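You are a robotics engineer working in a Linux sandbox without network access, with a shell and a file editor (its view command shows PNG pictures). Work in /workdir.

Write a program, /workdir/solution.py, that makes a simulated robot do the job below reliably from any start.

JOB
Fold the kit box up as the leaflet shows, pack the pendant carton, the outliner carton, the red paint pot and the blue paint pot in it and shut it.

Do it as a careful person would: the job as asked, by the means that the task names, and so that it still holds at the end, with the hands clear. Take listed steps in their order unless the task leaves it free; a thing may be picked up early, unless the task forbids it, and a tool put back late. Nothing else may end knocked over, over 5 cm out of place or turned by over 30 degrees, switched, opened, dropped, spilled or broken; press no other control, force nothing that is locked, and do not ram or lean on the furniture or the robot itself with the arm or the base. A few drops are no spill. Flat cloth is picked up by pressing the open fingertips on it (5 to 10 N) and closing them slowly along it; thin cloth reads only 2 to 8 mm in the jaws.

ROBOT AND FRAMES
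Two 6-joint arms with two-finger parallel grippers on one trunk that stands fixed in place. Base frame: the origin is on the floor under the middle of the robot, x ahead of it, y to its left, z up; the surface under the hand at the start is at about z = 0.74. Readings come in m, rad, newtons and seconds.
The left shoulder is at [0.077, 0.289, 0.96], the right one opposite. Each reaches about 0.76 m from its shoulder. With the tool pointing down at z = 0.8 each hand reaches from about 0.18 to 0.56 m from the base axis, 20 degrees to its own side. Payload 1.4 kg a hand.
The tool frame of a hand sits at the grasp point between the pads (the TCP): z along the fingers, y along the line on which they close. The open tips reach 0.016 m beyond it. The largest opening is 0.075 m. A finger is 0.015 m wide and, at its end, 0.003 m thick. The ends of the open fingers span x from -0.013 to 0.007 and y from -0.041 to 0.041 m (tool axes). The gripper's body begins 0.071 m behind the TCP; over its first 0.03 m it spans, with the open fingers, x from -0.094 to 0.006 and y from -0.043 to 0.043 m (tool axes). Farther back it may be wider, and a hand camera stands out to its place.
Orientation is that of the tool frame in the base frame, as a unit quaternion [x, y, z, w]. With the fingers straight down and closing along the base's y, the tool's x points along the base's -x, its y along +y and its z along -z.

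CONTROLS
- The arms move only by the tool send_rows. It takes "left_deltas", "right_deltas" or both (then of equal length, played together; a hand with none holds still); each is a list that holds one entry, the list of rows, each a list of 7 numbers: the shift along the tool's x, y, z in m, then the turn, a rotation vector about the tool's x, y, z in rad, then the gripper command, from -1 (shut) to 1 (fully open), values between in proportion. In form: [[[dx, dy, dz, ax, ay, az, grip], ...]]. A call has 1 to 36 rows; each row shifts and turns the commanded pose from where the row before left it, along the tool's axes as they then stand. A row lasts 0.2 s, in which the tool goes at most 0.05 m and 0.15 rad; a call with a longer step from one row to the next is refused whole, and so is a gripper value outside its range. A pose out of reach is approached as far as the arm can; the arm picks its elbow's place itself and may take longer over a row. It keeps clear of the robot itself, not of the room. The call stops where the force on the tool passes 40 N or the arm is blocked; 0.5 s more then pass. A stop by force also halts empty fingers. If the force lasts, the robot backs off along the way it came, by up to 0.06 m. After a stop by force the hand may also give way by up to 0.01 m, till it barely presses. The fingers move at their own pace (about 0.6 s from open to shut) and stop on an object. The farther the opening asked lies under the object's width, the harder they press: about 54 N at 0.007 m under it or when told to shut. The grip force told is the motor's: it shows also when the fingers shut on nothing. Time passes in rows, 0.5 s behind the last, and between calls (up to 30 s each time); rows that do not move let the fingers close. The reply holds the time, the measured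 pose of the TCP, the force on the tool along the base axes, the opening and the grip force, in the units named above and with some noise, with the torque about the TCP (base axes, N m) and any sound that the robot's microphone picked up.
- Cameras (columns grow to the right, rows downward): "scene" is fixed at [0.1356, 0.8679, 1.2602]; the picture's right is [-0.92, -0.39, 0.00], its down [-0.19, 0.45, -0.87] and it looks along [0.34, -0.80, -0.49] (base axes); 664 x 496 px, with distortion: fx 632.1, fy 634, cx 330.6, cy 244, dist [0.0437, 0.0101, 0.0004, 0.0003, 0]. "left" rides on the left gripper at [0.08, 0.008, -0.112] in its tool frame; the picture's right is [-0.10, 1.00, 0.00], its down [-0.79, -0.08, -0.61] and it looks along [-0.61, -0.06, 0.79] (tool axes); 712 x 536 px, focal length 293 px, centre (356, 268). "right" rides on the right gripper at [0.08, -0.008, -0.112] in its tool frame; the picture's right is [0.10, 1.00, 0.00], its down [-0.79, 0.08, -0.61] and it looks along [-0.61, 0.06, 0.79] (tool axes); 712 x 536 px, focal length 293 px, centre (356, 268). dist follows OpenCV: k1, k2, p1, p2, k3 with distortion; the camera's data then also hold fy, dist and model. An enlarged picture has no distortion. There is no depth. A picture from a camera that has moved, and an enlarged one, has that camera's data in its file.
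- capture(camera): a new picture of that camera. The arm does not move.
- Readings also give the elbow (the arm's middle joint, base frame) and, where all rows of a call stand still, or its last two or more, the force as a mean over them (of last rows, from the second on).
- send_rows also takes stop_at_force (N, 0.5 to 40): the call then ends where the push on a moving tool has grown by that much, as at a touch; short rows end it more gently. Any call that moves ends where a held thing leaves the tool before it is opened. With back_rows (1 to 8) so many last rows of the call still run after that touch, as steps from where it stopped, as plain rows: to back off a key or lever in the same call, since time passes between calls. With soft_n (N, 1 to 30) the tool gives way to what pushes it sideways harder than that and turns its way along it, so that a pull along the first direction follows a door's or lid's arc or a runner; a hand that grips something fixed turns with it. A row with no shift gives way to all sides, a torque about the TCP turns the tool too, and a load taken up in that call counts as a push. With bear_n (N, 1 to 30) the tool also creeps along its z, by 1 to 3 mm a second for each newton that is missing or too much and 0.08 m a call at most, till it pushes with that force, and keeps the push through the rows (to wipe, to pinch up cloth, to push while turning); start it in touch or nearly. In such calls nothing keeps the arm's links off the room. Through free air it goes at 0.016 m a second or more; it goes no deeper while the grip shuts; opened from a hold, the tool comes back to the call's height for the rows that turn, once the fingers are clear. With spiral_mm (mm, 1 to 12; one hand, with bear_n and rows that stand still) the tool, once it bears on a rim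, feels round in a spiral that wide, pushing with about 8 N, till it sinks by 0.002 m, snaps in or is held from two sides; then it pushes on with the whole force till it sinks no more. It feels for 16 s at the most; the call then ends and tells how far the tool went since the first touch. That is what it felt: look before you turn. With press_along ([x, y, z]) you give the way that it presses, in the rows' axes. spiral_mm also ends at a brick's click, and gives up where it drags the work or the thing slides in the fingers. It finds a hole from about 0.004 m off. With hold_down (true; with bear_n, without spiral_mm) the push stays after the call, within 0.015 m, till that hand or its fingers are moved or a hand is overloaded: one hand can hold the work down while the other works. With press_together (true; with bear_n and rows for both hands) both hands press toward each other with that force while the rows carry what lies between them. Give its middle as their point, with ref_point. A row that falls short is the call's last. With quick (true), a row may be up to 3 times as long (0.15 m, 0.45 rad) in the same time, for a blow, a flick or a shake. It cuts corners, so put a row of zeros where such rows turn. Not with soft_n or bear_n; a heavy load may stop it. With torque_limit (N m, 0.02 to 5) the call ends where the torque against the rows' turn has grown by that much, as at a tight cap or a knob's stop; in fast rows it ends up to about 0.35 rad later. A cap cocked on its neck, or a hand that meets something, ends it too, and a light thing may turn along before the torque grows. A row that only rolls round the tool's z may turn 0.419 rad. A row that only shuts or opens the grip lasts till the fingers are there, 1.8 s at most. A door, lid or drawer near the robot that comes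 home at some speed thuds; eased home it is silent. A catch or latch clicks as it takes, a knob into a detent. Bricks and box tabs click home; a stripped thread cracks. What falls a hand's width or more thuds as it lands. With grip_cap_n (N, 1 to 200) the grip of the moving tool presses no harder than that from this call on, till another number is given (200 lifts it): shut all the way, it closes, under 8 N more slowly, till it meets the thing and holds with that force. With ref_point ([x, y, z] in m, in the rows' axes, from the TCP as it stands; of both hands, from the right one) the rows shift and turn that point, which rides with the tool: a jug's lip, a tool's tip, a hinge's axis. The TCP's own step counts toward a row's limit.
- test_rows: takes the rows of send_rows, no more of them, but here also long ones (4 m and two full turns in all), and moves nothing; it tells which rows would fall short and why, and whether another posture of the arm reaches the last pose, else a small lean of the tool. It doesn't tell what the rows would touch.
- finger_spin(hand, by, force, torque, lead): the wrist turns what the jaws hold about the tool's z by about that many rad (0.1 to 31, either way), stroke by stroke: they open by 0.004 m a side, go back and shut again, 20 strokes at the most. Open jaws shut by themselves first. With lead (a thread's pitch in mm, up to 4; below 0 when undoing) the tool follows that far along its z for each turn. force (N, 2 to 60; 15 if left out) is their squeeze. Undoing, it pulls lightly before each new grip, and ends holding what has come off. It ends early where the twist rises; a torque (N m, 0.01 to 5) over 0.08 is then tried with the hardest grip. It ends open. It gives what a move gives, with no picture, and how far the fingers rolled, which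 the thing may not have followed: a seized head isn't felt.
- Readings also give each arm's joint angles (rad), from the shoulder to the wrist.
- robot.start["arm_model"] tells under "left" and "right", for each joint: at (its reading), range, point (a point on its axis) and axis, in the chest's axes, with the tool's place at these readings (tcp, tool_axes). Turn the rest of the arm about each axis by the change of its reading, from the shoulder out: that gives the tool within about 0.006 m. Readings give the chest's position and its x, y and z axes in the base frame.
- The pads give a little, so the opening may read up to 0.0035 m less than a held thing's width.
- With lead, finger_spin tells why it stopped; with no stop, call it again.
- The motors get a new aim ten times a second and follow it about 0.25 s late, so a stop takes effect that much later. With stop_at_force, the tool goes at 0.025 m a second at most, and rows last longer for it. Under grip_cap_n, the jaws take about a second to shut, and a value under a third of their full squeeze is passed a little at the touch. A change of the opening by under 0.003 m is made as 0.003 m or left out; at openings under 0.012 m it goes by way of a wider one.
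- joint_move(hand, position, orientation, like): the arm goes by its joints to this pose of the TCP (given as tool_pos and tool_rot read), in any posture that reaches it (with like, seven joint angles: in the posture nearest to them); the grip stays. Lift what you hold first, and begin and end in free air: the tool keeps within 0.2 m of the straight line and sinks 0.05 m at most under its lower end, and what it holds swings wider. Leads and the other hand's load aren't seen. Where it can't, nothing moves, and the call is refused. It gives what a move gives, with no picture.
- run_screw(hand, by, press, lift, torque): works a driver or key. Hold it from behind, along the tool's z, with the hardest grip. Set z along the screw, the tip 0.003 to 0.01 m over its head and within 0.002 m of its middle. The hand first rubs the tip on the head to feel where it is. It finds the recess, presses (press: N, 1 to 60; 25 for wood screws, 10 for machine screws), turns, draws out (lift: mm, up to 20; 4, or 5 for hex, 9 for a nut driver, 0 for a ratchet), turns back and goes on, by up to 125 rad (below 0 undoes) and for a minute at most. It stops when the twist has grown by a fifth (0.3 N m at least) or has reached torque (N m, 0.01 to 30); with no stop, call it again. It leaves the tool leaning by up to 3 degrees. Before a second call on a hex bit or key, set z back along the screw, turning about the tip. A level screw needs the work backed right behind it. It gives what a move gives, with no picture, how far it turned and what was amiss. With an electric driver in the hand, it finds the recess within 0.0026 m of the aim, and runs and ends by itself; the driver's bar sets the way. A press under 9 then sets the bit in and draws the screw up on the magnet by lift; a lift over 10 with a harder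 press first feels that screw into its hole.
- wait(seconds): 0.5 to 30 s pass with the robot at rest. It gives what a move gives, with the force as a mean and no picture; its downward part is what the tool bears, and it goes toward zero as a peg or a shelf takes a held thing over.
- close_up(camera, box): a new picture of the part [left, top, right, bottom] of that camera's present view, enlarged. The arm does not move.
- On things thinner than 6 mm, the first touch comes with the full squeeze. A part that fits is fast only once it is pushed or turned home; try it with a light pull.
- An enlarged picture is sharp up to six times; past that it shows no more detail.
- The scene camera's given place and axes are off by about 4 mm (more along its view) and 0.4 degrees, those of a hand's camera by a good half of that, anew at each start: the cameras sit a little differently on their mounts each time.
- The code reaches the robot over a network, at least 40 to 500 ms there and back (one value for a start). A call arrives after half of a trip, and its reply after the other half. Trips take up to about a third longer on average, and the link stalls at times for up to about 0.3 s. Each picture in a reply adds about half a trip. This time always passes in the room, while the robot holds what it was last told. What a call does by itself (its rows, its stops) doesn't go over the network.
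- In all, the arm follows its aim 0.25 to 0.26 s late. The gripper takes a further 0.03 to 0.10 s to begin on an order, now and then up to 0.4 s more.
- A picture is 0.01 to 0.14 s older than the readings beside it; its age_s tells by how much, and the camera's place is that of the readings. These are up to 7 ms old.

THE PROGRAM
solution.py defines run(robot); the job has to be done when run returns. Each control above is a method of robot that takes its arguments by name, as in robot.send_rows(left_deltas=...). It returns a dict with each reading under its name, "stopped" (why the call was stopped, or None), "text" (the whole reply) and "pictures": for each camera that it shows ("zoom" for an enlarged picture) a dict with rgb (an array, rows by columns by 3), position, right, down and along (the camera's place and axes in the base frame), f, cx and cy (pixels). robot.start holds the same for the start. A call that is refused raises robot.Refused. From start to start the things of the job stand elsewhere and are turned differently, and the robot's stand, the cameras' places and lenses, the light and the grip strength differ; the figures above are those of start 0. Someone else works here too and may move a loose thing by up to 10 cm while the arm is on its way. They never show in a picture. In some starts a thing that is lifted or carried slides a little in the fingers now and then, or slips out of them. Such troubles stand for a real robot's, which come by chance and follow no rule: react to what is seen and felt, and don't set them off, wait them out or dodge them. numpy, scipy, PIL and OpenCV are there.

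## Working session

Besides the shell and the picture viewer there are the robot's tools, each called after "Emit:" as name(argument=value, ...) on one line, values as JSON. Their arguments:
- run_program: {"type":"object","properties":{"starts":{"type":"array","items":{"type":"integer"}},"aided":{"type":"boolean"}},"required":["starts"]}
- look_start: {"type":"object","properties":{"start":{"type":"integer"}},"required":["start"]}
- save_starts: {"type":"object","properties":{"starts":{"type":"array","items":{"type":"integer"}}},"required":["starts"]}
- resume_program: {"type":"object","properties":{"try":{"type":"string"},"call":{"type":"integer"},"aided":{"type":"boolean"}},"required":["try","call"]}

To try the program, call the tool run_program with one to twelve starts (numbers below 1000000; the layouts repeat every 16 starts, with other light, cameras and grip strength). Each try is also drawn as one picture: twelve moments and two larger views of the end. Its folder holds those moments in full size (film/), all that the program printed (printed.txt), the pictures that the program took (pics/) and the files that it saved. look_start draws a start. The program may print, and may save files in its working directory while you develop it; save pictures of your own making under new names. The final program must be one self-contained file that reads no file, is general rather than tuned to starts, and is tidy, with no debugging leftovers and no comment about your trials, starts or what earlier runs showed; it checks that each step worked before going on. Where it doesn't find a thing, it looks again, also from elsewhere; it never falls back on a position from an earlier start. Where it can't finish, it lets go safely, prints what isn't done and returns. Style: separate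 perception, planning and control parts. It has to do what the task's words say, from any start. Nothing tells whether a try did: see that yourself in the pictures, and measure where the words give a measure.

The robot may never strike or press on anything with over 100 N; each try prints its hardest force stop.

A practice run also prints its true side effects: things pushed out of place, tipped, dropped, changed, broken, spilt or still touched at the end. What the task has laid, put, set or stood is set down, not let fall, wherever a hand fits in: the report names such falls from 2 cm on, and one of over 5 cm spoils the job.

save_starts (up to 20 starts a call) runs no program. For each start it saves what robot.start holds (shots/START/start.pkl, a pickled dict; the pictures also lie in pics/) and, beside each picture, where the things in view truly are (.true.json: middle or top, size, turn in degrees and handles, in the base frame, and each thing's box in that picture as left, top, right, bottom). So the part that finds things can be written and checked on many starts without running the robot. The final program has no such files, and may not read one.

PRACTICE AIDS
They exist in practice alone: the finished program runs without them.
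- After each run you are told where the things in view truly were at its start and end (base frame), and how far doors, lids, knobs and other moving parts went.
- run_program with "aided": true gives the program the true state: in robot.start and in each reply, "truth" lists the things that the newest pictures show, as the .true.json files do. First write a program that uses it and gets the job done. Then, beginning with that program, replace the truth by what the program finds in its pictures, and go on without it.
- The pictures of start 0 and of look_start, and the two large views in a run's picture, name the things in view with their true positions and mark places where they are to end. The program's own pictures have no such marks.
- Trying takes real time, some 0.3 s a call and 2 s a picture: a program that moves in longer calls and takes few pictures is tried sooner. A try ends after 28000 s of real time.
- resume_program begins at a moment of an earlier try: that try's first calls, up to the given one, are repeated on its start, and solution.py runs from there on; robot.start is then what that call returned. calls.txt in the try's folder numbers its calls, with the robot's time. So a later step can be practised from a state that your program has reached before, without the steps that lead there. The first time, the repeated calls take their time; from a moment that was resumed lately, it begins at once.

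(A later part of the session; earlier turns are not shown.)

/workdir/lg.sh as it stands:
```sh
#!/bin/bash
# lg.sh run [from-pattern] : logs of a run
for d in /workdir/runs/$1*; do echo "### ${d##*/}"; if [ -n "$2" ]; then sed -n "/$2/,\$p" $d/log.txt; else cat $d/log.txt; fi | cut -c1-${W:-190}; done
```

```bash
cd /workdir; sed -n 326,403p src/d_planning.py; sed -n 1,352p src/b_models.py
```

```text
    points, costs = [], []
    for stroke in strokes:
        over = 0 * leans if stroke.facing is None else overhang(turns, stroke.facing, stroke.edge)
        points.append(stroke.goal.p - np.maximum(over, 0)[:, None] * (0 * X if stroke.facing is None else stroke.facing))
        costs.append(0.002 * leans + stroke.weight * np.maximum(over - stroke.allowed, 0) * (stroke.facing is not None))
    points, costs, rows = np.array(points), np.array(costs), np.arange(len(strokes))
    best = Push("", [], Goal(), -np.inf)
    for hand, other in (HANDS, HANDS[::-1]):
        free = np.array([ease(arms[hand], room, p, turns, TIP, 0, ignore=ignore) for p in points])
        if free.max(1).min() < 0.2:
            continue
        hold, eased = plan_hold(arms[other], room, places), free
        for _ in range(2):
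            chain = cheapest_chain(costs + 1.5 * (1 - eased) ** 2 + 9 * (eased < 0.15), steps)
            path = [replace(stroke.goal, p=p[j], R=turns[j], tip=TIP, grip=0.0)
                    for stroke, p, j in zip(strokes, points, chain)]
            if free[rows, chain].min() < 0:
                break
            holder, score = hold(swept_spheres(arms[hand], path), free[rows, chain].min())
            score -= costs[rows, chain].max()
            if score > best.score:
                best = Push(hand, path, holder, score)
            if holder.p is None or score > 0.55:
                break
            grown = swept_spheres(arms[other], [replace(holder, grip=0.0)]) + (0, 0, 0, 15)
            eased = np.array([ease(arms[hand], room, p, turns, TIP, 0, ignore=ignore, others=grown) for p in points])
    return best


def plan_ear(arms, room, name):
    """A fingertip sweeps the ear round its crease, far past square. It pushes low, or it would fold the side
    instead. The side gives way a little all the same; after a front ear, the finger rights it."""
    box, side, end = room.box, 1 if name[-1] == "+" else -1, 1 if name.startswith("back") else -1
    edge, first = 76.5 + 53 * cosd(box.angles["side" + name[-1]]), box.angles[name]

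    def stroke(x, y, z, angle=None, push=0.0, allowed=0.0, weight=0.01, dwell=0.0):
        facing = None if angle is None else box.R @ vec(-side * cosd(angle), -end * sind(angle), 0)
        goal = Goal(box.at(side * x, end * y, z), dwell=dwell, force=push * facing if push else 0 * X)
        return Stroke(goal, facing, max(53 - z, 0), allowed, weight)

    def sweep(angle, push=1.0, dwell=0.0, off=5.0, z=None):
        early = angle < 60
        return stroke(80 - 39 * sind(angle) + off * cosd(angle), 78 + 36 * cosd(angle) + off * sind(angle),
                      z or min(10 + angle / 8, 20), angle, push, -3 if early else 8, 0.04 if early else 0.015, dwell)

    if first < 25:
        way = [stroke(edge + 20, 118, 85), stroke(edge + 20, 118, 10, 0), stroke(84, 118, 10, 0, 0.7, -3, 0.04)]
    else:
        way = [sweep(first, 0, off=28, z=85), sweep(first, 0, off=28)]
    way += [sweep(angle) for angle in (25, 50, 75, 100, 120, 135) if angle > first]
    way += [sweep(157, dwell=14), sweep(120, 0), sweep(85, 0), stroke(34, 96, 45), stroke(34, 96, 100)]
    if end < 0:
        way += [stroke(116, 60, 100), stroke(112, 60, 42, 0, 0, 8), stroke(95, 60, 42, 0, 0, 8),
                stroke(80, 60, 42, 0, 1.2, 8), stroke(102, 60, 46, 0, 0, 8), stroke(102, 60, 100)]
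    places = [(x, end * y) for y in (-40, -70, -108) for x in (0, -side * 35, side * 35)]
    return plan_strokes(arms, room, way, room.supported(places), [name])


def ways_across(box, way, x=0.0, asides=(-35, -28, -20, -10, 0, 10, 20)):
    """The paths that follow a way in the box's middle plane with the jaws closing along it, and their costs.
    A row of the way holds y, z, the lean toward +y, the opening, the finger that is meant (+1, -1, 0 for
    their middle), the force along y and z, and the dwell."""
    variants, away = list(itertools.product((1, -1), asides)), np.sign(box.R[0, 0])
    paths = [[Goal(box.at(away * x, y, z), box.R @ turn(X, -lean) @ tool_turn(90 - 90 * side, away * aside),
                   fingertip(side * finger, opening), opening, box.R @ vec(0, along, upward), dwell=dwell)
              for y, z, lean, opening, finger, along, upward, dwell in way] for side, aside in variants]
    return paths, np.array([0.006 * (abs(aside) - np.abs(asides).min()) for _, aside in variants])


def plan_across(arms, room, way, places, ignore, *placing):
    return plan_push(arms, room, *ways_across(room.box, way, *placing), room.supported(places), ignore)


def plan_alone(arm, room, way, x=0.0, **around):
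    """A way across for one given hand."""
    paths, costs = ways_across(room.box, way, x)
    scores = rate_paths(arm, room, paths, **around) - costs
    return Push(arm.name, paths[scores.argmax()], None, scores.max())
# ======================================================================================
# Model of the box
# ======================================================================================
# Box frame: origin on the table under the middle of the base, y toward the lid, z up.

CARD = 3.0  # thickness
TABLE = 740.0  # the arms' errors are reckoned so that the table is at this height


@dataclass
class Panel:
    parent: str
    pivot: tuple  # a point of its crease, in the flat blank
    axis: tuple  # direction of its crease
    outline: list


def mirrored(outline):
    return [(-x, y) for x, y in outline[::-1]]


def make_panels():
    def whole(half):
        return half + mirrored(half)

    panels = {
        "base": Panel("", (0, 0), (1, 0), whole([(76.5, -81.5), (76.5, 81.5)])),
        "front": Panel("base", (0, -81.5), (-1, 0), whole([(77.5, -134.5), (77.5, -81.5)])),
        "top": Panel("front", (0, -134.5), (-1, 0), whole([(73.5, -141.3), (73.5, -134.5)])),
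        "inner": Panel("top", (0, -141.3), (-1, 0),
                       whole([(24, -191), (25.5, -194), (58, -194), (59.5, -191), (70.5, -191), (73.5, -141.3)])),
        "back": Panel("base", (0, 81.5), (1, 0), whole([(76.5, 81.5), (76.5, 134.5)])),
        "lid": Panel("back", (0, 134.5), (1, 0), whole([(72.3, 134.5), (72.3, 288)])),
        "flap": Panel("lid", (0, 288), (1, 0), whole([(67, 288), (56, 331)])),
    }
    side = [(76.5, -78.2), (129.5, -78.2), (129.5, 78.2), (76.5, 78.2)]
    ear = [(79.7, 78.2), (127.7, 78.2), (127.7, 119), (118, 137), (79.7, 137)]
    wing = [(72, 138.5), (81, 140), (90, 146), (99, 156), (108, 170), (117, 189), (117, 262), (72, 279)]
    for sign, mark, placed in ((1, "+", list), (-1, "-", mirrored)):
        panels["side" + mark] = Panel("base", (76.5 * sign, 0), (0, -sign), placed(side))
        panels["back ear" + mark] = Panel("side" + mark, (0, 78.2), (1, 0), placed(ear))
        panels["front ear" + mark] = Panel("side" + mark, (0, -78.2), (-1, 0),
                                           placed([(x, -y) for x, y in ear[::-1]]))
        panels["wing" + mark] = Panel("lid", (72 * sign, 0), (0, -sign), placed(wing))
    return panels


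PANELS = make_panels()
CREASES = list(PANELS)[1:]
GRID = block_points(np.arange(-128, 130, 8), np.arange(-190, 332, 8), (0,))
FACES = {name: GRID[inside_polygon(panel.outline, GRID)] for name, panel in PANELS.items()}
PIVOTS, AXES = (np.array([vec(*getattr(PANELS[name], key), 0) for name in CREASES]) for key in ("pivot", "axis"))


def family(name):
    """A panel and all that hang on it."""
    return [name] + [n for child, panel in PANELS.items() if panel.parent == name for n in family(child)]


def rest_angle(folded_to):
    """The angle that a crease springs back to after it was held for a while."""
    return 0.6 * folded_to


@dataclass
class Box:
    R: np.ndarray
    origin: np.ndarray
    angles: dict = field(default_factory=lambda: dict.fromkeys(PANELS, 0.0))

    def at(self, x, y, z):
        return self.origin + self.R @ vec(x, y, z)

    def local(self, points):
        return (points - self.origin) @ self.R

    def folded(self, angles):
        return replace(self, angles={**self.angles, **angles})

    @property
    def yaw(self):
        return np.degrees(np.arctan2(self.R[1, 0], self.R[0, 0]))

    def moved(self, x, y, yaw):
        return replace(self, R=turn(Z, yaw), origin=vec(x, y, self.origin[2]))

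    def toward(self, other, share, turn_share=None):
        """The box on its way to the place of another."""
        x, y, _ = self.origin + share * (other.origin - self.origin)
        return self.moved(x, y, self.yaw + (share if turn_share is None else turn_share) * wrapped(other.yaw - self.yaw))

    def apart(self, other):
        """About how far its parts are from those of another."""
        return np.linalg.norm(other.origin - self.origin) + 2.5 * abs(wrapped(other.yaw - self.yaw))

    def frames(self):
        """For each panel, the map (R, t) from the flat blank's mid-plane to the room."""
        frames = {"base": (self.R, self.at(0, 0, CARD / 2))}
        for name, fold, pivot in zip(CREASES, turn(AXES, [self.angles[name] for name in CREASES]), PIVOTS):
            R, t = frames[PANELS[name].parent]
            frames[name] = (R @ fold, R @ (pivot - fold @ pivot) + t)
        return frames

    def cloud(self):
        """Points all over the card."""
        return np.vstack([FACES[name] @ R.T + t for name, (R, t) in self.frames().items()])

    def hinges(self):
        """A point of each crease, and the direction of each."""
        R, t = (np.array(each)[1:] for each in zip(*self.frames().values()))
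        return apply(R, PIVOTS) + t, apply(R, AXES)

    def crease(self, name):
        """A point of a panel's crease, its direction, the way out of the parent, the parent's normal."""
        panel = PANELS[name]
        R, t = self.frames()[panel.parent]
        axis, normal = R @ vec(*panel.axis, 0), R[:, 2]
        return R @ vec(*panel.pivot, 0) + t, axis, np.cross(normal, axis), normal

    def distance(self, points, ignore=()):
        """Distance of points from the panels that are off the table."""
        nearest = np.full(points.shape[:-1], 999.0)
        for name, (R, t) in self.frames().items():
            outline = np.array(PANELS[name].outline, float)
            if name not in ignore and self.local(outline @ R[:, :2].T + t)[:, 2].max() > 2 * CARD:
                low, high = vec(*outline.min(0), -CARD / 2), vec(*outline.max(0), CARD / 2)
                nearest = np.minimum(nearest, block_distance((points - t) @ R, low, high))
        return nearest


# ======================================================================================
# Models of the other things
# ======================================================================================

@dataclass
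class Placed:
    """Something that stands on a level surface."""
    origin: np.ndarray = None
    yaw: float = 0.0

    def at(self, x, y, z):
        return self.origin + turn(Z, self.yaw) @ vec(x, y, z)

    def local(self, points):
        return (points - self.origin) @ turn(Z, self.yaw)


class Table(Placed):
    """Its near right corner; x runs along the wall, y along the near edge."""

    def support(self, points):
        """How far points are from the edges; negative beyond them."""
        return self.local(points)[..., :2].min(-1)

    def wall_distance(self, points):
        return self.local(points)[..., 1]


class Leaflet(Placed):
    """The middle of its bottom edge; it leans back toward its x."""
    WIDTH, DEPTH, HEIGHT = 420.0, 180.0, 265.0

    def distance(self, points):
        x, y, z = np.moveaxis(self.local(points), -1, 0)
        before = (self.DEPTH * z - self.HEIGHT * x) / np.hypot(self.DEPTH, self.HEIGHT)
        return np.hypot(np.maximum(np.maximum(before, z - self.HEIGHT), 0), np.maximum(np.abs(y) - self.WIDTH / 2 - 15, 0))


@dataclass
class Item(Placed):
    """A thing to pack: a carton with a white label, or a pot with a coloured lid."""
    name: str = ""
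    size: tuple = ()
    colour: str = None  # of the lid, or of the stripe beside the label
    label: float = 0.0  # its width; a pot has none

    def corners(self):
        length, width, height = self.size
        return np.array([self.at(*corner) for corner in block_points((-length / 2, length / 2), (-width / 2, width / 2), (0, height))])

    def distance(self, points):
        local, (length, width, height) = self.local(points), self.size
        if not self.label:
            local = np.stack([np.linalg.norm(local[..., :2], axis=-1), 0 * local[..., 1], local[..., 2]], -1)
        return block_distance(local, vec(-length / 2, -width / 2, 0), vec(length / 2, width / 2, height))


ITEMS = [Item(name="pendant carton", size=(52, 52, 20), colour="green", label=39),
         Item(name="outliner carton", size=(85, 28, 20), label=21),
         Item(name="red paint pot", size=(39, 39, 24), colour="red"),
         Item(name="blue paint pot", size=(39, 39, 24), colour="blue")]


# ======================================================================================
# Model of an arm
# ======================================================================================

HANDS = ("left", "right")
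MOVING_JOINTS = [0, 1, 3, 4, 5, 6]  # the third of the seven readings never changes
STIFFNESS = vec(80, 80, 80, 10, 10, 10) * 1e3  # N mm / rad
DEAD_BAND = vec(0.007, 0.018, 0.013, 0.012, 0.011, 0.013)  # lag that the joints' friction causes
GIVE = vec(0.8, 0.8, 0.9, 7, 7, 5) * 1e-6  # rad / N mm that the motors do not read
MAX_OPENING = 75.0
TIP = vec(0, 0, 15.5)  # end of the shut fingers in the tool frame


def fingertip(side, opening, edge=0.0):
    """End of the pad of one finger (side +1 or -1) in the tool frame."""
    return TIP + vec(edge, side * opening / 2, 0)


def hand_spheres(opening):
    """Spheres (x, y, z, radius) in the tool frame that stand for the hand, the fingers' ends first."""
    spheres = []
    for height, thickness, back, count in ((1, 3, -6, 2), (12, 4.5, -17, 3), (25, 6, -30, 4), (42, 12, -50, 5),
                                           (58, 19, -70, 5), (70, 23, -85, 5)):
        radius = thickness / 2
        for x, side in itertools.product(np.linspace(6 - radius, back, count), (1, -1)):
            spheres.append((x, side * (opening / 2 + radius), TIP[2] - height, radius))
    spheres += [(x, y, -84, 20) for x in (-78, -44, -10) for y in (-26, 0, 26)]
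    spheres += [(x, side * (opening / 2 + 10), -86, 16) for x in (-80, -8) for side in (1, -1)]
    spheres += [(-44, 0, z, 34) for z in (-115, -145, -178)] + [(-82, 0, -108, 20)]
    spheres += [(x, 0, -120, 12) for x in (10, 32, 54)] + [(86, 0, -114, 25)]
    return np.array(spheres)


FINGER_ENDS = 10  # so many of the first spheres may touch the work


class Arm:
    """Kinematics in closed form, with this arm's own errors as far as they have been measured."""

    MOUNT, SHOULDER, UPPER, FOREARM, WRIST = vec(60, -300, 960), 20.0, 264.0, vec(-60, 245), 74.0
    TOOL = vec(44, 0, 166.3)
    ZERO_TURN = np.array([[1.0, 0, 0], [0, 0, 1], [0, -1, 0]])
    # The errors: lasting and posture-bound offsets of the joints, shift and droop of the mount,
    # shift and turn of the camera on the hand.
    LASTING, LOCAL, SHIFT, DROOP, LENS, LENS_TURN = (slice(a, b) for a, b in zip((0, 6, 12, 15, 16, 19), (6, 12, 15, 16, 19, 22)))
    ERROR_SPREAD = np.r_[np.radians([0.6, 0.8, 0.8, 2.5, 2.5, 2.5] + [0.22] * 6), [25] * 3, 0.012, [2.5] * 3, [0.005] * 3]

    def __init__(self, name, start):
        self.name = name
        self.mirror = vec(1, -1 if name == "left" else 1, 1)
        model = start["arm_model"][name]
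        self.limits = np.array(model["range"])[MOVING_JOINTS].T
        self.limits[0, 2] = 0.45  # keeps the elbow bent
        self.start_joints = np.array(model["at"])[MOVING_JOINTS]
        self.errors = np.zeros(len(self.ERROR_SPREAD))
        p, R = self.pose(self.start_joints)
        picture = start["pictures"][name]
        self.lens = R.T @ (np.array(picture["position"]) * 1e3 - p)
        self.lens_turn = R.T @ camera_axes(picture)
        self.focal, self.centre = picture["f"], vec(picture["cx"], picture["cy"])

    def chain(self, q):
        """Axes of the joints, a point on each, and the tool's pose, as the motors read them."""
        q = np.asarray(q, float)
        R = exp_rot(q[..., :1] * Z)
        at = self.MOUNT + 0 * q[..., :3]
        axes, points = [R[..., 2]], [at]
        links = (self.SHOULDER * X, self.UPPER * Z, self.FOREARM[0] * X + self.FOREARM[1] * Z, self.WRIST * Z, 0 * X)
        for joint, (axis, link) in enumerate(zip((Y, Y, Y, X, Y), links), 1):
            at = at + R @ link
            axes.append(R @ axis)
            points.append(at)
            R = R @ exp_rot(q[..., joint, None] * axis)
        R = R @ self.ZERO_TURN
        m = self.mirror
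        return (np.stack(axes, -2) * m * m[1], np.stack(points, -2) * m, (at + R @ self.TOOL) * m,
                R * np.outer(m, m))

    def pose(self, q):
        return self.chain(q)[2:]

    def joints(self, p, R):
        """Joint readings for a pose of the tool; nan where it is too far."""
        R = R * np.outer(self.mirror, self.mirror)
        wrist = p * self.mirror - R @ self.TOOL - self.MOUNT
        q1 = np.arctan2(wrist[..., 1], wrist[..., 0])
        Q = exp_rot(-q1[..., None] * Z) @ R @ self.ZERO_TURN.T
        q5 = np.arccos(np.clip(Q[..., 1, 1], -1, 1))
        q6 = np.arctan2(Q[..., 1, 0], -Q[..., 1, 2])
        pitch = np.arctan2(Q[..., 0, 1], Q[..., 2, 1]) % (2 * np.pi)
        out = np.hypot(wrist[..., 0], wrist[..., 1]) - self.SHOULDER - self.WRIST * np.sin(pitch)
        up = wrist[..., 2] - self.WRIST * np.cos(pitch)
        forearm = np.linalg.norm(self.FOREARM)
        with np.errstate(invalid="ignore"):
            bend = np.arccos((out ** 2 + up ** 2 - self.UPPER ** 2 - forearm ** 2) / (2 * self.UPPER * forearm))
        q2 = np.arctan2(out, up) - np.arctan2(forearm * np.sin(bend), self.UPPER + forearm * np.cos(bend))
        q3 = bend - np.arctan2(*self.FOREARM)
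        return np.stack([q1, q2, q3, pitch - q2 - q3, q5, q6], -1)

    def torques(self, q, force, point):
        """Joint torques with which a point of the tool exerts a force."""
        axes, points, p, R = self.chain(q)
        arms = (p + apply(R, point))[..., None, :] - points
        return (axes * np.cross(arms, np.asarray(force)[..., None, :])).sum(-1)

    def dead_band(self, q):
        """The lag from friction, which grows with the load on shoulder and elbow."""
        points = self.chain(q)[1]
        stretch = np.clip((np.linalg.norm((points[4] - points[0])[:2]) - 350) / 130, -1, 1)
        return DEAD_BAND * (1 + stretch * vec(0, 0.45, 0.3, 0, 0, 0))

    def misreading(self, q, errors):
        return errors[..., self.LASTING] + errors[..., self.LOCAL] + GIVE * self.torques(q, -14.0 * Z, vec(-44, 0, -100))

    def mounting(self, errors):
        """The turn and the shift that take the arm from where it is told to stand to where it stands."""
        droop, mount = exp_rot(errors[..., self.DROOP] * Y), self.MOUNT * self.mirror
        return droop, mount - droop @ mount + errors[..., self.SHIFT]

    def true_pose(self, q, errors=None):
        errors = self.errors if errors is None else errors
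        (p, R), (droop, shift) = self.pose(q + self.misreading(q, errors)), self.mounting(errors)
        return apply(droop, p) + shift, droop @ R

    def true_joints(self, p, R):
        """Joint readings at which the tool truly has this pose."""
        droop, shift = self.mounting(self.errors)
        true = self.joints((p - shift) @ droop, droop.T @ R)
        return true - self.misreading(np.nan_to_num(true) - self.errors[self.LASTING], self.errors)

    def lens_pose(self, errors):
        """The camera in the tool frame."""
        return self.lens + errors[..., self.LENS], exp_rot(errors[..., self.LENS_TURN]) @ self.lens_turn

    def camera_pose(self, q, errors=None):
        errors = self.errors if errors is None else errors
        (p, R), (lens, lens_turn) = self.true_pose(q, errors), self.lens_pose(errors)
        return p + apply(R, lens), R @ lens_turn

    def margin(self, q):
        """Distance from the nearest joint limit; negative beyond it."""
        return np.nan_to_num(np.minimum(q - self.limits[0], self.limits[1] - q), nan=-9.0).min(-1)

    def spheres(self, q, opening):
        """Middles and radii of the spheres that stand for hand and arm."""
        axes, points, p, R = self.chain(np.nan_to_num(q) + self.errors[self.LASTING])
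        hand = hand_spheres(opening)
        middles = [p[..., None, :] + hand[:, :3] @ transposed(R)]
        elbow, wrist = points[..., 2:3, :], points[..., 3:4, :]
        middles.append(points[..., 4:5, :] - 62 * self.mirror[1] * axes[..., 4:5, :])
        middles.append(wrist + (elbow - wrist) * np.linspace(0, 1, 5)[:, None])
        droop, shift = self.mounting(self.errors)
        return np.concatenate(middles, -2) @ droop.T + shift, np.r_[hand[:, 3], 42, 42, 40, 40, 40, 44]


def camera_axes(picture):
    return Rotation.from_matrix(np.array([picture["right"], picture["down"], picture["along"]]).T).as_matrix()
```

```bash
cd /workdir; W=330 ./lg.sh 051 | grep -v "^  box" | head -70
```

```text
### 051_start0
table [ 240 -430] 0 pen[ 560 -228] out[ 446 -135] red[590  -9] blu[ 329 -153]
== trial (call 33, t 80, real 54)
V2 side-
  lever left [-56 -25] -1 20 36 1.03
    -0/-0 i14: [L r-2.2 w75 S0 a-13 z4,1 sl1 F4,0,-22 =0] [K-4.3 r-1.8 w75 S0 a-13 z4,1 sl-1 F-5,1,-27 =0] [B r-2.0 w65 S14 a-13 z4,1 sl0 F-6,-1,-28 =0] [R r29.8 w48 S0 a-14 z6,30 sl0 F-10,-1,-26 =0]
V0 side-
  lever left [-56 -25] -1 10 36 1.02
    1/0 i14: [L r-2.8 w75 S0 a-12 z5,1 sl1 F6,-2,-22 =0] [K-5.0 r-2.0 w75 S0 a-12 z4,1 sl1 F-1,0,-25 =0] [B r-2.4 w61 S10 a-8 z3,0 sl2 F-3,-1,-26 =0] [R r33.1 w52 S6 a-2 z7,35 sl2 F-6,0,-24 =37]
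V0 inner
  lever left [   0 -130] 1 0 42 1.30
    0/-0 i4: [L r-2.4 w63 S0 a-2 z4,2 sl0 F6,-5,-25 =0] [K-4.4 r-2.1 w63 S0 a-2 z4,2 sl-0 F-3,3,-22 =0] [B r-2.9 w51 S11 a-2 z4,2 sl0 F-3,0,-20 =0] [R r29.4 w49 S9 a-1 z3,27 sl-0 F-5,1,-19 =28]
V1 wing-
  lever left [-45 215] -1 -30 36 1.05
    0/0 i20: [L r-2.3 w74 S0 a-18 z4,1 sl1 F6,1,-18 =0] [K-3.2 r-1.7 w74 S0 a-18 z3,1 sl0 F-5,-1,-22 =0] [B r-1.9 w62 S13 a-17 z4,1 sl2 F-6,-1,-24 =0] [R r29.7 w43 S0 a-18 z5,26 sl2 F-7,0,-21 =0]
V2 wing-
  lever left [-45 215] -1 -30 36 1.05
STOP 141 stopped in row 3 (left hand): the force on the tool passed its limit at 40 N (the readings
   T the left arm did not get through: stopped in row 3 (left han
    withdraw     0/0 i20: [L r-2.3 w75 S0 a-22 z4,1 sl2 F4,2,-24 =0] [K-4.2 r-1.8 w75 S0 a-22 z3,1 sl0 F-4,1,-25 =0]
V2 wing+
  lever left [ 45 215] 1 -10 30 0.51
    -0/0 i20: [L r-3.2 w74 S0 a-19 z6,2 sl0 F8,-1,-27 =0] [K-4.6 r-2.5 w74 S0 a-19 z5,2 sl0 F-1,2,-22 =0] [B r-2.3 w62 S9 a-17 z4,2 sl4 F0,-2,-22 =0] [R r29.3 w27 S0 a-17 z5,18 sl3 F-8,-1,-21 =0]
V0 flap
  lever left [  0 263] -1 0 42 1.30
    -0/0 i20: [L r-2.6 w74 S0 a-21 z6,2 sl1 F7,6,-26 =0] [K-4.6 r-2.0 w74 S0 a-21 z5,2 sl1 F-0,-3,-21 =0] [B r-2.4 w62 S11 a-20 z5,2 sl1 F-3,-3,-21 =0] [R r29.8 w54 S6 a-14 z5,31 sl1 F-7,-0,-19 =41]
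DONE
    withdraw     -0/0 i20: [L r-2.6 w74 S0 a-21 z6,2 sl1 F7,6,-26 =0] [K-4.6 r-2.0 w74 S0 a-21 z5,2 sl1 F-0,-3,-21 =0] [B r-2.4 w62 S11 a-20 z5,2 sl1 F-3,-3,-21 =0] [R r29.8 w54 S6 a-14 z5,31 sl1 F-7,-0,-19 =41]
end call 200 t 464
### 051_start6
table [ 240 -520] 0 pen[ 593 -243] out[ 392 -195] red[ 242 -327] blu[ 491 -183]
== trial (call 32, t 66, real 47)
V1 side+
  lever left [56 50] -1 10 42 1.26
    -0/-0 i14: [L r-3.0 w74 S0 a-13 z1,-3 sl0 F7,4,-22 =0] [K-4.3 r-2.5 w74 S0 a-13 z1,-2 sl-0 F-3,-5,-17 =0] [B r-2.9 w64 S10 a-11 z1,-3 sl1 F-4,-5,-17 =0] [R r30.2 w54 S6 a-2 z3,30 sl-1 F-7,-2,-15 =34]
V2 side-
  lever left [-56  25] 1 0 42 1.30
    -0/0 i14: [L r-2.1 w75 S0 a-15 z4,2 sl0 F0,4,-22 =0] [K-1.8 r-1.0 w74 S0 a-15 z4,3 sl-0 F-5,-2,-20 =0] [B r-1.5 w67 S9 a-15 z4,3 sl-0 F-6,-2,-24 =0] [R r28.8 w50 S0 a-14 z5,29 sl-0 F-6,-1,-25 =13]
V0 inner
  lever right [   0 -130] 1 10 42 1.26
    0/-0 i4: [L r-2.1 w64 S0 a-3 z4,2 sl-0 F2,-3,-25 =0] [K-3.0 r-1.9 w64 S0 a-3 z4,2 sl-1 F-2,3,-22 =0] [B r-2.2 w52 S12 a-3 z4,2 sl-1 F-2,4,-21 =0] [R r29.2 w50 S9 a-2 z4,28 sl-1 F-4,1,-24 =28]
V2 wing+
  lever left [ 45 215] -1 0 42 1.30
    -0/0 i20: [L r-2.8 w74 S0 a-19 z6,3 sl1 F6,1,-25 =0] [K-4.9 r-1.9 w75 S0 a-19 z5,3 sl1 F-2,-2,-21 =0] [B r-2.2 w62 S12 a-18 z5,2 sl4 F-4,-2,-21 =0] [R r29.3 w53 S5 a-13 z5,31 sl-2 F-9,1,-19 =39]
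DONE
    withdraw     -0/0 i20: [L r-2.8 w74 S0 a-19 z6,3 sl1 F6,1,-25 =0] [K-4.9 r-1.9 w75 S0 a-19 z5,3 sl1 F-2,-2,-21 =0] [B r-2.2 w62 S12 a-18 z5,2 sl4 F-4,-2,-21 =0] [R r29.3 w53 S5 a-13 z5,31 sl-2 F-9,1,-19 =39]
end call 144 t 317
### 051_start9
table [ 235 -475] 0 pen[ 515 -123] out[ 458 -249] red[ 482 -339] blu[ 305 -222]
== trial (call 32, t 64, real 46)
V0 side+
  lever left [56 25] -1 10 36 1.04
    -0/-0 i14: [L r-3.2 w74 S0 a-11 z2,-2 sl1 F9,3,-23 =0] [K-4.8 r-2.3 w74 S0 a-11 z2,-1 sl1 F-2,-5,-21 =0] [B r-2.7 w63 S9 a-11 z0,-3 sl2 F-6,-3,-19 =0] [R r29.9 w60 S7 a-10 z4,33 sl0 F-7,-2,-20 =39]
V2 inner
  lever right [   0 -130] 1 10 42 1.26
    0/-0 i4: [L r-2.3 w64 S0 a-3 z4,2 sl0 F4,0,-24 =0] [K-3.6 r-1.9 w64 S0 a-3 z4,2 sl-0 F-3,-4,-25 =0] [B r-2.2 w52 S12 a-3 z4,2 sl0 F-4,-3,-27 =0] [R r29.3 w51 S13 a-3 z3,28 sl-1 F-9,-3,-28 =28]
V1 wing+
  lever left [ 45 245] -1 20 30 0.76
    -0/0 i20: [L r-3.0 w74 S0 a-15 z4,1 sl2 F9,-0,-24 =0] [K-4.8 r-2.1 w74 S0 a-15 z3,0 sl2 F-0,-1,-18 =0] [B r-1.8 w58 S11 a-13 z4,2 sl8 F-2,-0,-18 =0] [R r29.8 w23 S0 a-14 z5,17 sl7 F-6,1,-14 =0]
V2 wing+
  lever left [ 45 230] -1 20 30 0.71
    0/0 i20: [L r-2.5 w74 S0 a-16 z5,2 sl2 F8,-2,-28 =0] [K-4.8 r-1.7 w74 S0 a-16 z3,1 sl2 F-2,-3,-23 =0] [B r-2.0 w59 S11 a-15 z4,1 sl6 F-4,-1,-22 =1] [R r29.4 w26 S0 a-15 z5,17 sl4 F-8,0,-22 =0]
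V2 flap
  lever left [  0 263] -1 0 42 1.30
    -0/0 i20: [L r-1.8 w74 S0 a-20 z5,2 sl1 F4,2,-26 =0] [K-1.1 r-1.6 w74 S0 a-20 z5,3 sl-0 F-5,-3,-22 =0] [B r-1.1 w62 S12 a-19 z4,3 sl-0 F-5,-2,-22 =1] [R r29.3 w57 S9 a-20 z5,33 sl-0 F-5,3,-28 =44]
DONE
    withdraw     -0/0 i20: [L r-1.8 w74 S0 a-20 z5,2 sl1 F4,2,-26 =0] [K-1.1 r-1.6 w74 S0 a-20 z5,3 sl-0 F-5,-3,-22 =0] [B r-1.1 w62 S12 a-19 z4,3 sl-0 F-5,-2,-22 =1] [R r29.3 w57 S9 a-20 z5,33 sl-0 F-5,3,-28 =44]
end call 159 t 321
```

```bash
cd /workdir; sed -n 1,300p src/c_perception.py
```

```text
# ======================================================================================
# Perception
# ======================================================================================

BEAM_FRONT, BEAM_TOP = 168.0, 858.0  # the beam that carries the arms
COARSE = 4  # pixels to one pixel of a coarse picture


def hand_hulls(opening):
    """Sets of points in the tool frame whose hulls cover what the camera sees of its own hand."""
    def section(side, height, back, thickness):
        return block_points((6, back), (side * opening / 2, side * (opening / 2 + thickness)), (TIP[2] - height,))

    sections = (0, -7, 3), (25, -28, 6), (48, -52, 15), (74, -88, 25)
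    wide = opening / 2 + 24
    return ([np.vstack([section(side, *a), section(side, *b)]) for side in (1, -1) for a, b in zip(sections, sections[1:])]
            + [block_points((-94, 6), (-wide, wide), (-57, -70)), block_points((-94, 6), (-45, 45), (-70, -92)),
               block_points((-75, -8), (-34, 34), (-90, -150))])


@dataclass
class Camera:
    eye: np.ndarray
    axes: np.ndarray
    focal: float
    centre: np.ndarray

    def local(self, points):
        return (points - self.eye) @ self.axes

    def project(self, points):
        local = self.local(points)
        return local[..., :2] / np.maximum(local[..., 2:], 12.0) * self.focal + self.centre

    def onto_level(self, pixels, z):
        rays = np.column_stack([(pixels - self.centre) / self.focal, np.ones(len(pixels))]) @ self.axes.T
        return self.eye + rays * (z - self.eye[2]) / np.minimum(rays[:, 2:], -1e-3)

    def canvas(self, shrink=1):
        return np.zeros((round(2 * self.centre[1] / shrink), round(2 * self.centre[0] / shrink)), np.uint8)

    def cover(self, hulls, shrink=1):
        """Mask of the pixels that the hulls of sets of points cover."""
        mask = self.canvas(shrink)
        for points in hulls:
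            if self.local(points)[:, 2].max() > 20:
                cv2.fillConvexPoly(mask, cv2.convexHull(np.int32(self.project(points) / shrink)), 1)
        return mask


def look_up(image, pixels, outside=0.0):
    """The image's values at pixels (an array of rows of them)."""
    if not pixels.size:
        return np.zeros(pixels.shape[:-1] + image.shape[2:])
    return cv2.remap(image, np.float32(pixels), None, cv2.INTER_LINEAR, borderValue=(outside,) * 3)


def brownness(rgb):
    red, green, blue = np.moveaxis(rgb, -1, 0)
    return np.minimum(red - blue, 1.9 * (green - blue)) / (red + blue + 12)


def free_pixels(camera, hulls):
    return np.float32(1 - cv2.dilate(camera.cover(hulls), np.ones((17, 17), np.uint8)))


def hulls_of_arm(arm, q, opening):
    p, R = arm.true_pose(q)
    cube = block_points(*[(-0.9, 0.9)] * 3)
    return ([p + hull @ R.T for hull in hand_hulls(opening)]
            + [middle + radius * cube for middle, radius in zip(*arm.spheres(q, opening)) if radius > 11])


class View:
    """A picture of a hand's camera, and what its colours tell."""

    def __init__(self, arm, opening, picture, obstacles=()):
        R = camera_axes(picture) @ arm.lens_turn.T
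        self.arm, self.opening, self.q = arm, opening, arm.joints(np.array(picture["position"]) * 1e3 - R @ arm.lens, R)
        p, R = arm.true_pose(self.q)
        own = [p + hull @ R.T for hull in hand_hulls(opening)]
        beam = block_points(np.linspace(-100, BEAM_FRONT - 8, 4), np.linspace(-430, 430, 12), (775, BEAM_TOP))
        self.free = free_pixels(self.camera(), [*own, beam, *obstacles])
        body = picture["rgb"][-110:-10, 290:420].mean((0, 1))  # the hand's body has no colour
        self.rgb = cv2.GaussianBlur(np.float32(picture["rgb"] * (body.mean() / body)), (0, 0), 0.7)
        self.light = np.log(self.rgb.min(-1) + 8)
        self.light -= np.median(self.light[self.free > 0])

    @cached_property
    def shows(self):
        """For some kinds of surface, an image that is 1 where they show and -1 elsewhere."""
        red, green, blue = np.moveaxis(self.rgb, -1, 0)
        brown = brownness(cv2.GaussianBlur(self.rgb, (0, 0), 1.5))
        kinds = {"card": (brown - 0.15) / 0.07,
                 "table": (np.maximum(-brown, brown - 0.11) - 0.04) / 0.04,
                 "red": ((red - np.maximum(green, blue)) / (red + 10) - 0.45) / 0.15,
                 "blue": ((blue - red) / (blue + 10) - 0.46) / 0.12,
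                 "green": ((green - np.maximum(red, blue)) / (green + 30) - 0.18) / 0.2}
        return {kind: np.clip(image, -1, 1) * self.free for kind, image in kinds.items()} | {"light": self.light}

    @cached_property
    def flutes(self):
        red = self.rgb[..., 0]
        filled = cv2.morphologyEx(red, cv2.MORPH_CLOSE, np.ones((13, 13), np.uint8))
        return cv2.GaussianBlur(np.maximum((filled - red) / (filled + 10) - 0.12, 0), (0, 0), 1.2) * self.free

    @cached_property
    def near_flutes(self):
        return cv2.dilate(cv2.GaussianBlur(self.flutes, (0, 0), 1.5), np.ones((5, 5), np.uint8))

    @cached_property
    def coarse_card(self):
        return cv2.resize(self.shows["card"], None, fx=1 / COARSE, fy=1 / COARSE, interpolation=cv2.INTER_AREA)

    def camera(self, errors=None):
        return Camera(*self.arm.camera_pose(self.q, errors), self.arm.focal, self.arm.centre)


# --- The box's edges as a camera sees them ---------------------------------------------

class Rims:
    """Points along the outlines of all panels, in the flat blank."""

    STEP = 4.0

    def __init__(self):
        rows = []
        for index, panel in enumerate(PANELS.values()):
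            corners = np.array(panel.outline, float)
            for a, b in zip(corners, np.roll(corners, -1, 0)):
                count, along = max(int(np.linalg.norm(b - a) / self.STEP), 1), unit(b - a)
                rows += [(*a + (b - a) * k / count, along[1], -along[0], index, k > 0) for k in range(count)]
        rows = np.array(rows)
        self.points, self.outward, self.panel, self.straight = rows[:, :2], rows[:, 2:4], np.int32(rows[:, 4]), rows[:, 5] > 0
        beyond = self.points + self.outward
        cut = ~np.any([inside_polygon(panel.outline, beyond) for panel in PANELS.values()], 0)
        self.fluted = cut & self.straight & (np.abs(self.outward[:, 0]) > 0.8)  # these cuts show the dark flutes
        self.starts = np.flatnonzero(np.diff(self.panel)) + 1
        self.low, self.high = (np.array([end(panel.outline, 0) for panel in PANELS.values()]) for end in (np.min, np.max))
        self.hangs_on = np.array([[name in family(crease) for crease in CREASES] for name in PANELS])[self.panel]

    def of(self, names):
        return self.hangs_on[:, [CREASES.index(name) for name in names]].any(1)


RIMS = Rims()


class Outline:
    """The rims of a box in a camera's picture."""

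    def __init__(self, box, camera):
        self.box, self.camera = box, camera
        self.turns, self.shifts = (np.array(each) for each in zip(*box.frames().values()))
        R = self.turns[RIMS.panel]
        self.middle = apply(R[..., :2], RIMS.points) + self.shifts[RIMS.panel]
        self.outward, self.normal = apply(R[..., :2], RIMS.outward), R[..., 2]
        self.toward = unit(camera.eye - self.middle)
        self.facing = (self.toward * self.outward).sum(1)

    def mask(self, shrink):
        mask = self.camera.canvas(shrink)
        for face in (CARD / 2, -CARD / 2):
            pixels = np.clip(self.camera.project(self.middle + face * self.normal), -9e3, 9e3)
            for polygon in np.split(np.int32(((pixels + 0.5) / shrink - 0.5) * 16), RIMS.starts):
                cv2.fillPoly(mask, [polygon], 1, shift=4)
        return mask

    def marks(self, points, chosen):
        """For chosen points: index, place, pixel, outward normal in the picture, pixels a mm along the rim."""
        index = np.flatnonzero(chosen & (self.camera.local(points)[:, 2] > 40))
        points, project = points[index], self.camera.project
        pixels = project(points)
        along = project(points + np.cross(self.normal[index], self.outward[index])) - pixels
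        normals = unit(along[:, ::-1] * (1, -1) + 1e-9)
        normals *= np.sign(((pixels - project(self.middle[index] - 3 * self.outward[index])) * normals).sum(1))[:, None]
        return index, points, pixels, normals, along

    def borders(self):
        """Marks on the rims that border on the background."""
        side = -np.sign((self.toward * self.normal).sum(1) * self.facing)
        marks = self.marks(self.middle + CARD / 2 * side[:, None] * self.normal, RIMS.straight)
        beyond = (marks[2][:, None] + vec(4, 8)[:, None] * marks[3][:, None] - 0.5) / 2
        clear = look_up(np.float32(self.mask(2)), beyond, 1.0).max(1) < 0.5
        return [each[clear] for each in marks]

    def flutes(self):
        """Marks on the fluted cuts that show."""
        marks = self.marks(self.middle, RIMS.fluted & (self.facing > 0.3))
        point = (marks[1][None] + 0.6 * self.outward[marks[0]] - self.shifts[:, None]) @ self.turns
        eye = (self.camera.eye - self.shifts)[:, None] @ self.turns
        crossed = point[..., 2] * eye[..., 2] < 0
        hit = (point + (eye - point) * (point[..., 2] / np.where(crossed, point[..., 2] - eye[..., 2], 1))[..., None])[..., :2]
        blocked = crossed & (hit > RIMS.low[:, None] - 1).all(-1) & (hit < RIMS.high[:, None] + 1).all(-1)
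        blocked[RIMS.panel[marks[0]], np.arange(len(marks[0]))] = False
        return [each[~blocked.any(0)] for each in marks]


def sweep_across(image, pixels, normals, along, offsets):
    """The image's values across rims, each averaged over a flute's period along its rim."""
    across = pixels[:, None] + offsets[:, None] * normals[:, None]
    return np.mean([look_up(image, across + step * along[:, None]) for step in (-2.8, -0.9, 0.9, 2.8)], 0)


def strongest(strength, offsets, radius):
    """For each row, the offset of the peak and its height. Near peaks are preferred."""
    rows = np.arange(len(strength))[:, None]
    peak = np.argmax(strength * np.exp(-0.5 * (offsets / radius) ** 2), 1)[:, None]
    near = np.clip(peak + np.arange(-3, 4), 0, len(offsets) - 1)
    weights = np.maximum(strength[rows, near] - 0.5 * strength[rows, peak], 0) + 1e-9
    return (offsets[near] * weights).sum(1) / weights.sum(1), strength[rows, peak][:, 0]


def find_borders(view, marks, radius):
    """How far along their normals the card ends; nan where it doesn't."""
    offsets = np.arange(-radius - 3, radius + 3.1, 0.5)
    brown = brownness(sweep_across(view.rgb, *marks[2:], offsets))
    free = sweep_across(view.free, *marks[2:], offsets) > 0.99
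    fall = (brown[:, :-6] - brown[:, 6:]) * ((brown[:, :-6] > 0.14) & (brown[:, 6:] < 0.17) & free[:, :-6] & free[:, 6:])
    offset, strength = strongest(fall, offsets[3:-3], radius)
    return np.where(strength > 0.1, offset, np.nan)


def find_flutes(view, marks, radius):
    offsets = np.arange(-radius, radius + 0.1, 0.5)
    offset, strength = strongest(sweep_across(view.flutes, *marks[2:], offsets), offsets, radius)
    return np.where(strength > 0.05, offset, np.nan)


def in_sight(free, marks):
    seen = look_up(free, marks[2][:, None] + vec(-1, 1)[:, None] * marks[3][:, None]).min(1) > 0.99
    return [each[seen] for each in marks]


def agreement(view, box, camera):
    """How well a box explains a picture, roughly in mm^2."""
    outline = Outline(box, camera)
    pixel = COARSE * np.linalg.norm(camera.eye - box.origin) / camera.focal
    marks = in_sight(view.free, outline.flutes())
    dark = look_up(view.near_flutes, marks[2][None])[0]
    return (outline.mask(COARSE) * view.coarse_card).sum() * pixel ** 2 + 30 * np.clip((dark - 0.04) / 0.04, -1, 1).sum()


def find_fingertips(view):
    """Pairs of a point of the tool and its pixel, for those open fingertips that stand out clearly."""
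    camera, (p, R) = view.camera(), view.arm.true_pose(view.q)
    light, found = np.log(view.rgb.mean(-1) + 8), []
    shifts = np.stack(np.meshgrid(*[np.arange(-14, 14.1, 0.25)] * 2), -1)
    for side in (1, -1) if view.opening > 30 else ():
        def pixel(thickness, height, x=6.0):
            return camera.project(p + R @ (TIP + vec(x, side * (view.opening / 2 + thickness), -height)))

        def contrast(marks, outward):
            return np.mean([np.minimum(look_up(light, mark + shifts + outward) - look_up(light, mark + shifts - outward), 0.9)
                            for mark in marks], 0)

        across = unit(pixel(1, 0) - pixel(0, 0))
        heights = (3, 5, 7, 9, 11)
        edges = np.array([contrast([pixel(0, 0, x) for x in (3, 1, -1, -3, -5)], -across),
                          contrast([pixel(3 + 0.12 * height, height) for height in heights], across),
                          contrast([pixel(thickness, 0) for thickness in (1, 1.5, 2)], vec(0, -1))])
        best = np.argmax(np.maximum(edges, 0).prod(0))
        if edges.reshape(3, -1)[:, best].min() > 0.15:
            found.append((TIP + vec(6, side * (view.opening / 2 + 1.5), 0), pixel(1.5, 0) + shifts.reshape(-1, 2)[best]))
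    return found


class Tracker:
    """Kalman filter over the box's place, the angles of its creases and the errors of both arms."""

    PLACE, ANGLES = np.arange(3), 3 + np.arange(len(CREASES))
    ERRORS = {name: 3 + len(CREASES) + i * len(Arm.ERROR_SPREAD) + np.arange(len(Arm.ERROR_SPREAD)) for i, name in enumerate(HANDS)}
    ENOUGH = 0.6  # share of the outline that a picture has to confirm

    def __init__(self, arms):
        self.arms = arms
        spread = np.r_[np.ones(3), np.full(len(CREASES), 0.2), Arm.ERROR_SPREAD, Arm.ERROR_SPREAD]
        self.state, self.covariance = np.zeros(len(spread)), np.diag(spread ** 2)
        for name, arm in arms.items():  # the readings are about right in front of each shoulder
            place = vec(350, -300, 850) * arm.mirror
            q = arm.joints(place, DOWN)
            slopes = np.zeros((3, len(spread)))
            slopes[:, self.ERRORS[name]] = self.camera_slopes(lambda errors: arm.true_pose(q, errors), arm.errors)[:3]
            self.adopt(*self.solve(self.state, slopes, place - 3 * Z - arm.true_pose(q)[0], 1 / vec(3, 3, 8) ** 2))

    def adopt(self, state, covariance):
        self.state, self.covariance = state, covariance
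        for name, arm in self.arms.items():
            arm.errors = state[self.ERRORS[name]]

    def box(self, state=None):
        state = self.state if state is None else state
        return Box(turn(Z, state[2]), vec(*state[:2], TABLE), dict(zip(["base"] + CREASES, [0.0, *state[self.ANGLES]])))

    def angles(self, names):
        return self.ANGLES[[CREASES.index(name) for name in names]]

    def doubt(self, names):
        return np.sqrt(np.diag(self.covariance)[self.angles(names)].max(initial=0))
```

```bash
cd /workdir; sed -n 300,425p src/c_perception.py
```

```text
    def reset(self, index, values, spread):
        state, covariance = self.state.copy(), self.covariance.copy()
        covariance[index], covariance[:, index] = 0, 0
        state[index], covariance[index, index] = values, np.square(spread)
        self.adopt(state, covariance)

    def forget_posture(self, hand):
        self.reset(self.ERRORS[hand][Arm.LOCAL], 0, Arm.ERROR_SPREAD[Arm.LOCAL])

    def expect(self, box, shift=8.0, swivel=3.0):
        """The box has been handled, and should now be like this."""
        angles = np.array([box.angles[name] for name in CREASES])
        self.reset(self.PLACE, (*box.origin[:2], box.yaw), (shift, shift, swivel))
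        self.reset(self.ANGLES, angles, np.interp(angles, (4, 20), (0.4, 3.0)))

    @staticmethod
    def camera_slopes(pose, errors):
        """How a pose shifts and turns with each of the arm's errors."""
        p, R = pose(errors + np.vstack([np.zeros(len(errors)), np.diag(Arm.ERROR_SPREAD * 1e-3)]))
        return (np.column_stack([p[1:] - p[0], log_rot(R[1:] @ R[0].T)]) / (Arm.ERROR_SPREAD[:, None] * 1e-3)).T

    def solve(self, state, slopes, misses, weights):
        """The state and its covariance after measurements that miss their values at this state."""
        inverse = np.linalg.inv(self.covariance)
        covariance = np.linalg.inv(inverse + slopes.T @ (slopes * weights[:, None]))
        return state + covariance @ (slopes.T @ (weights * misses) + inverse @ (self.state - state)), covariance

    def slopes(self, outline, marks, hand, camera_slopes):
        """How the marks move along their normals with each part of the state, and how far they may be off."""
        index, points, _, normals, _ = marks
        camera, box = outline.camera, outline.box
        local = camera.local(points)
        scale = camera.focal / local[:, 2]
        pull = np.column_stack([normals, -(normals * local[:, :2]).sum(1) / local[:, 2]]) * scale[:, None] @ camera.axes.T
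        moment = np.cross(points, pull)
        pivots, axes = box.hinges()
        slopes = np.zeros((len(index), len(self.state)))
        slopes[:, :2] = pull[:, :2]
        slopes[:, 2] = np.radians(moment[:, 2] - np.cross(box.origin, pull)[:, 2])
        slopes[:, self.ANGLES] = np.radians(moment @ axes.T - pull @ np.cross(axes, pivots).T) * RIMS.hangs_on[index]
        slopes[:, self.ERRORS[hand]] = -np.column_stack([pull, moment - np.cross(camera.eye, pull)]) @ camera_slopes
        return slopes, 0.8 + 0.7 * scale

    def fit(self, view, state, radii, ignored=()):
        """Fits the state to a picture, searching ever closer. Also tells for each mark on the outline if it was met."""
        hand, covariance = view.arm.name, self.covariance
        for radius in radii:
            errors = state[self.ERRORS[hand]]
            outline = Outline(self.box(state), view.camera(errors))
            camera_slopes = self.camera_slopes(lambda e: view.arm.camera_pose(view.q, e), errors)
            parts = []
            for marks, find, doubt in ((outline.borders(), find_borders, 1.0), (outline.flutes(), find_flutes, 2.5)):
                marks = in_sight(view.free, [each[~RIMS.of(ignored)[marks[0]]] for each in marks])
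                if len(marks[0]) and (find is find_borders or radius <= 8):
                    slopes, noise = self.slopes(outline, marks, hand, camera_slopes)
                    parts.append((slopes, doubt * noise, find(view, marks, radius), np.full(len(noise), find is find_borders)))
            if not parts:
                return state, covariance, np.zeros(0, bool)
            slopes, noise, misses, border = (np.concatenate(each) for each in zip(*parts))
            found, misses, better = ~np.isnan(misses), np.nan_to_num(misses), state
            for width in (1.0, 0.5, 0.25, 0.25):
                left = misses - slopes @ (better - state)
                weights = found / (1 + (left / (width * radius + 0.5)) ** 2) ** 2 / (noise * max(radius / 4, 1)) ** 2
                better, covariance = self.solve(state, slopes, misses, weights)
            state = better
        return state, covariance, (found & (np.abs(left) < noise))[border]

    def see_fingertips(self, views):
        """Tells where the camera sits on the hand, from views with fully open jaws."""
        arm, sightings = views[0].arm, [each for view in views for each in find_fingertips(view)]
        for side in (1, -1):
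            points, pixels = (np.array([each[i] for each in sightings if each[0][1] * side > 0]) for i in (0, 1))
            agreeing = [np.linalg.norm(pixels - pixel, axis=1) < 1.5 for pixel in pixels]
            if max(map(sum, agreeing), default=0) < 2:
                continue
            chosen = max(agreeing, key=sum)
            errors = arm.errors + np.vstack([0 * arm.errors, np.diag(Arm.ERROR_SPREAD * 1e-3)])
            seen = np.array([Camera(*arm.lens_pose(each), arm.focal, arm.centre).project(points[chosen].mean(0)) for each in errors])
            slopes = np.zeros((2, len(self.state)))
            slopes[:, self.ERRORS[arm.name]] = (seen[1:] - seen[0]).T / (Arm.ERROR_SPREAD * 1e-3)
            self.adopt(*self.solve(self.state, slopes, pixels[chosen].mean(0) - seen[0], np.full(2, 3.0)))

    def scan(self, view, state, name):
        """The angle of a crease that explains the picture best."""
        box, camera = self.box(state), view.camera(state[self.ERRORS[view.arm.name]])
        return max(np.r_[box.angles[name], 0:140:6], key=lambda angle: agreement(view, box.folded({name: angle}), camera)
                   - 2 * abs(angle - box.angles[name]))

    def see(self, view, loose=(), radius=24):
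        """Takes a picture in, if the box can be fitted to it; the loose creases may have any angle.
        Gives the share of the box's outline that was met, or None if too little of it is in sight."""
        self.forget_posture(view.arm.name)
        before = self.state, self.covariance
        state = self.fit(view, self.state, [r for r in (45, 32, 24, 16, 10, 6) if r <= radius], loose)[0]
        for name in loose:
            state[self.angles([name])] = self.scan(view, state, name)
            self.reset(self.angles([name]), state[self.angles([name])], 8.0)
        state, covariance, met = self.fit(view, state, (8, 5, 4, 3))
        share = met.mean() if len(met) >= 40 else None
        self.adopt(*((state, covariance) if share and share >= self.ENOUGH else before))
        return share

    def foresee(self, hand, q, free, wanted):
        """How unsure the wanted parts of the state would be after a picture from these joint angles."""
        arm = self.arms[hand]
        outline = Outline(self.box(), Camera(*arm.camera_pose(q), arm.focal, arm.centre))
        camera_slopes = self.camera_slopes(lambda errors: arm.camera_pose(q, errors), arm.errors)
        information = np.linalg.inv(self.covariance)
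        for marks, doubt in ((outline.borders(), 1.0), (outline.flutes(), 4.0)):
            slopes, noise = self.slopes(outline, in_sight(free, marks), hand, camera_slopes)
            information += slopes.T @ (slopes / (doubt * noise[:, None]) ** 2)
        return np.linalg.slogdet(np.linalg.inv(information)[np.ix_(wanted, wanted)])[1]


# --- Finding things in maps of the table -----------------------------------------------

class Survey:
    """Maps of level planes, made of some views."""

    def __init__(self, views, middle=(450, 0), half=(550, 800), cell=5.0):
        self.views, self.cell = views, cell
        self.grid = np.stack(np.meshgrid(*(m + np.arange(-h, h, cell) for m, h in zip(middle, half)), indexing="ij"), -1)

    def points(self, z):
        return np.dstack([self.grid, np.full(self.grid.shape[:2], z)])
```

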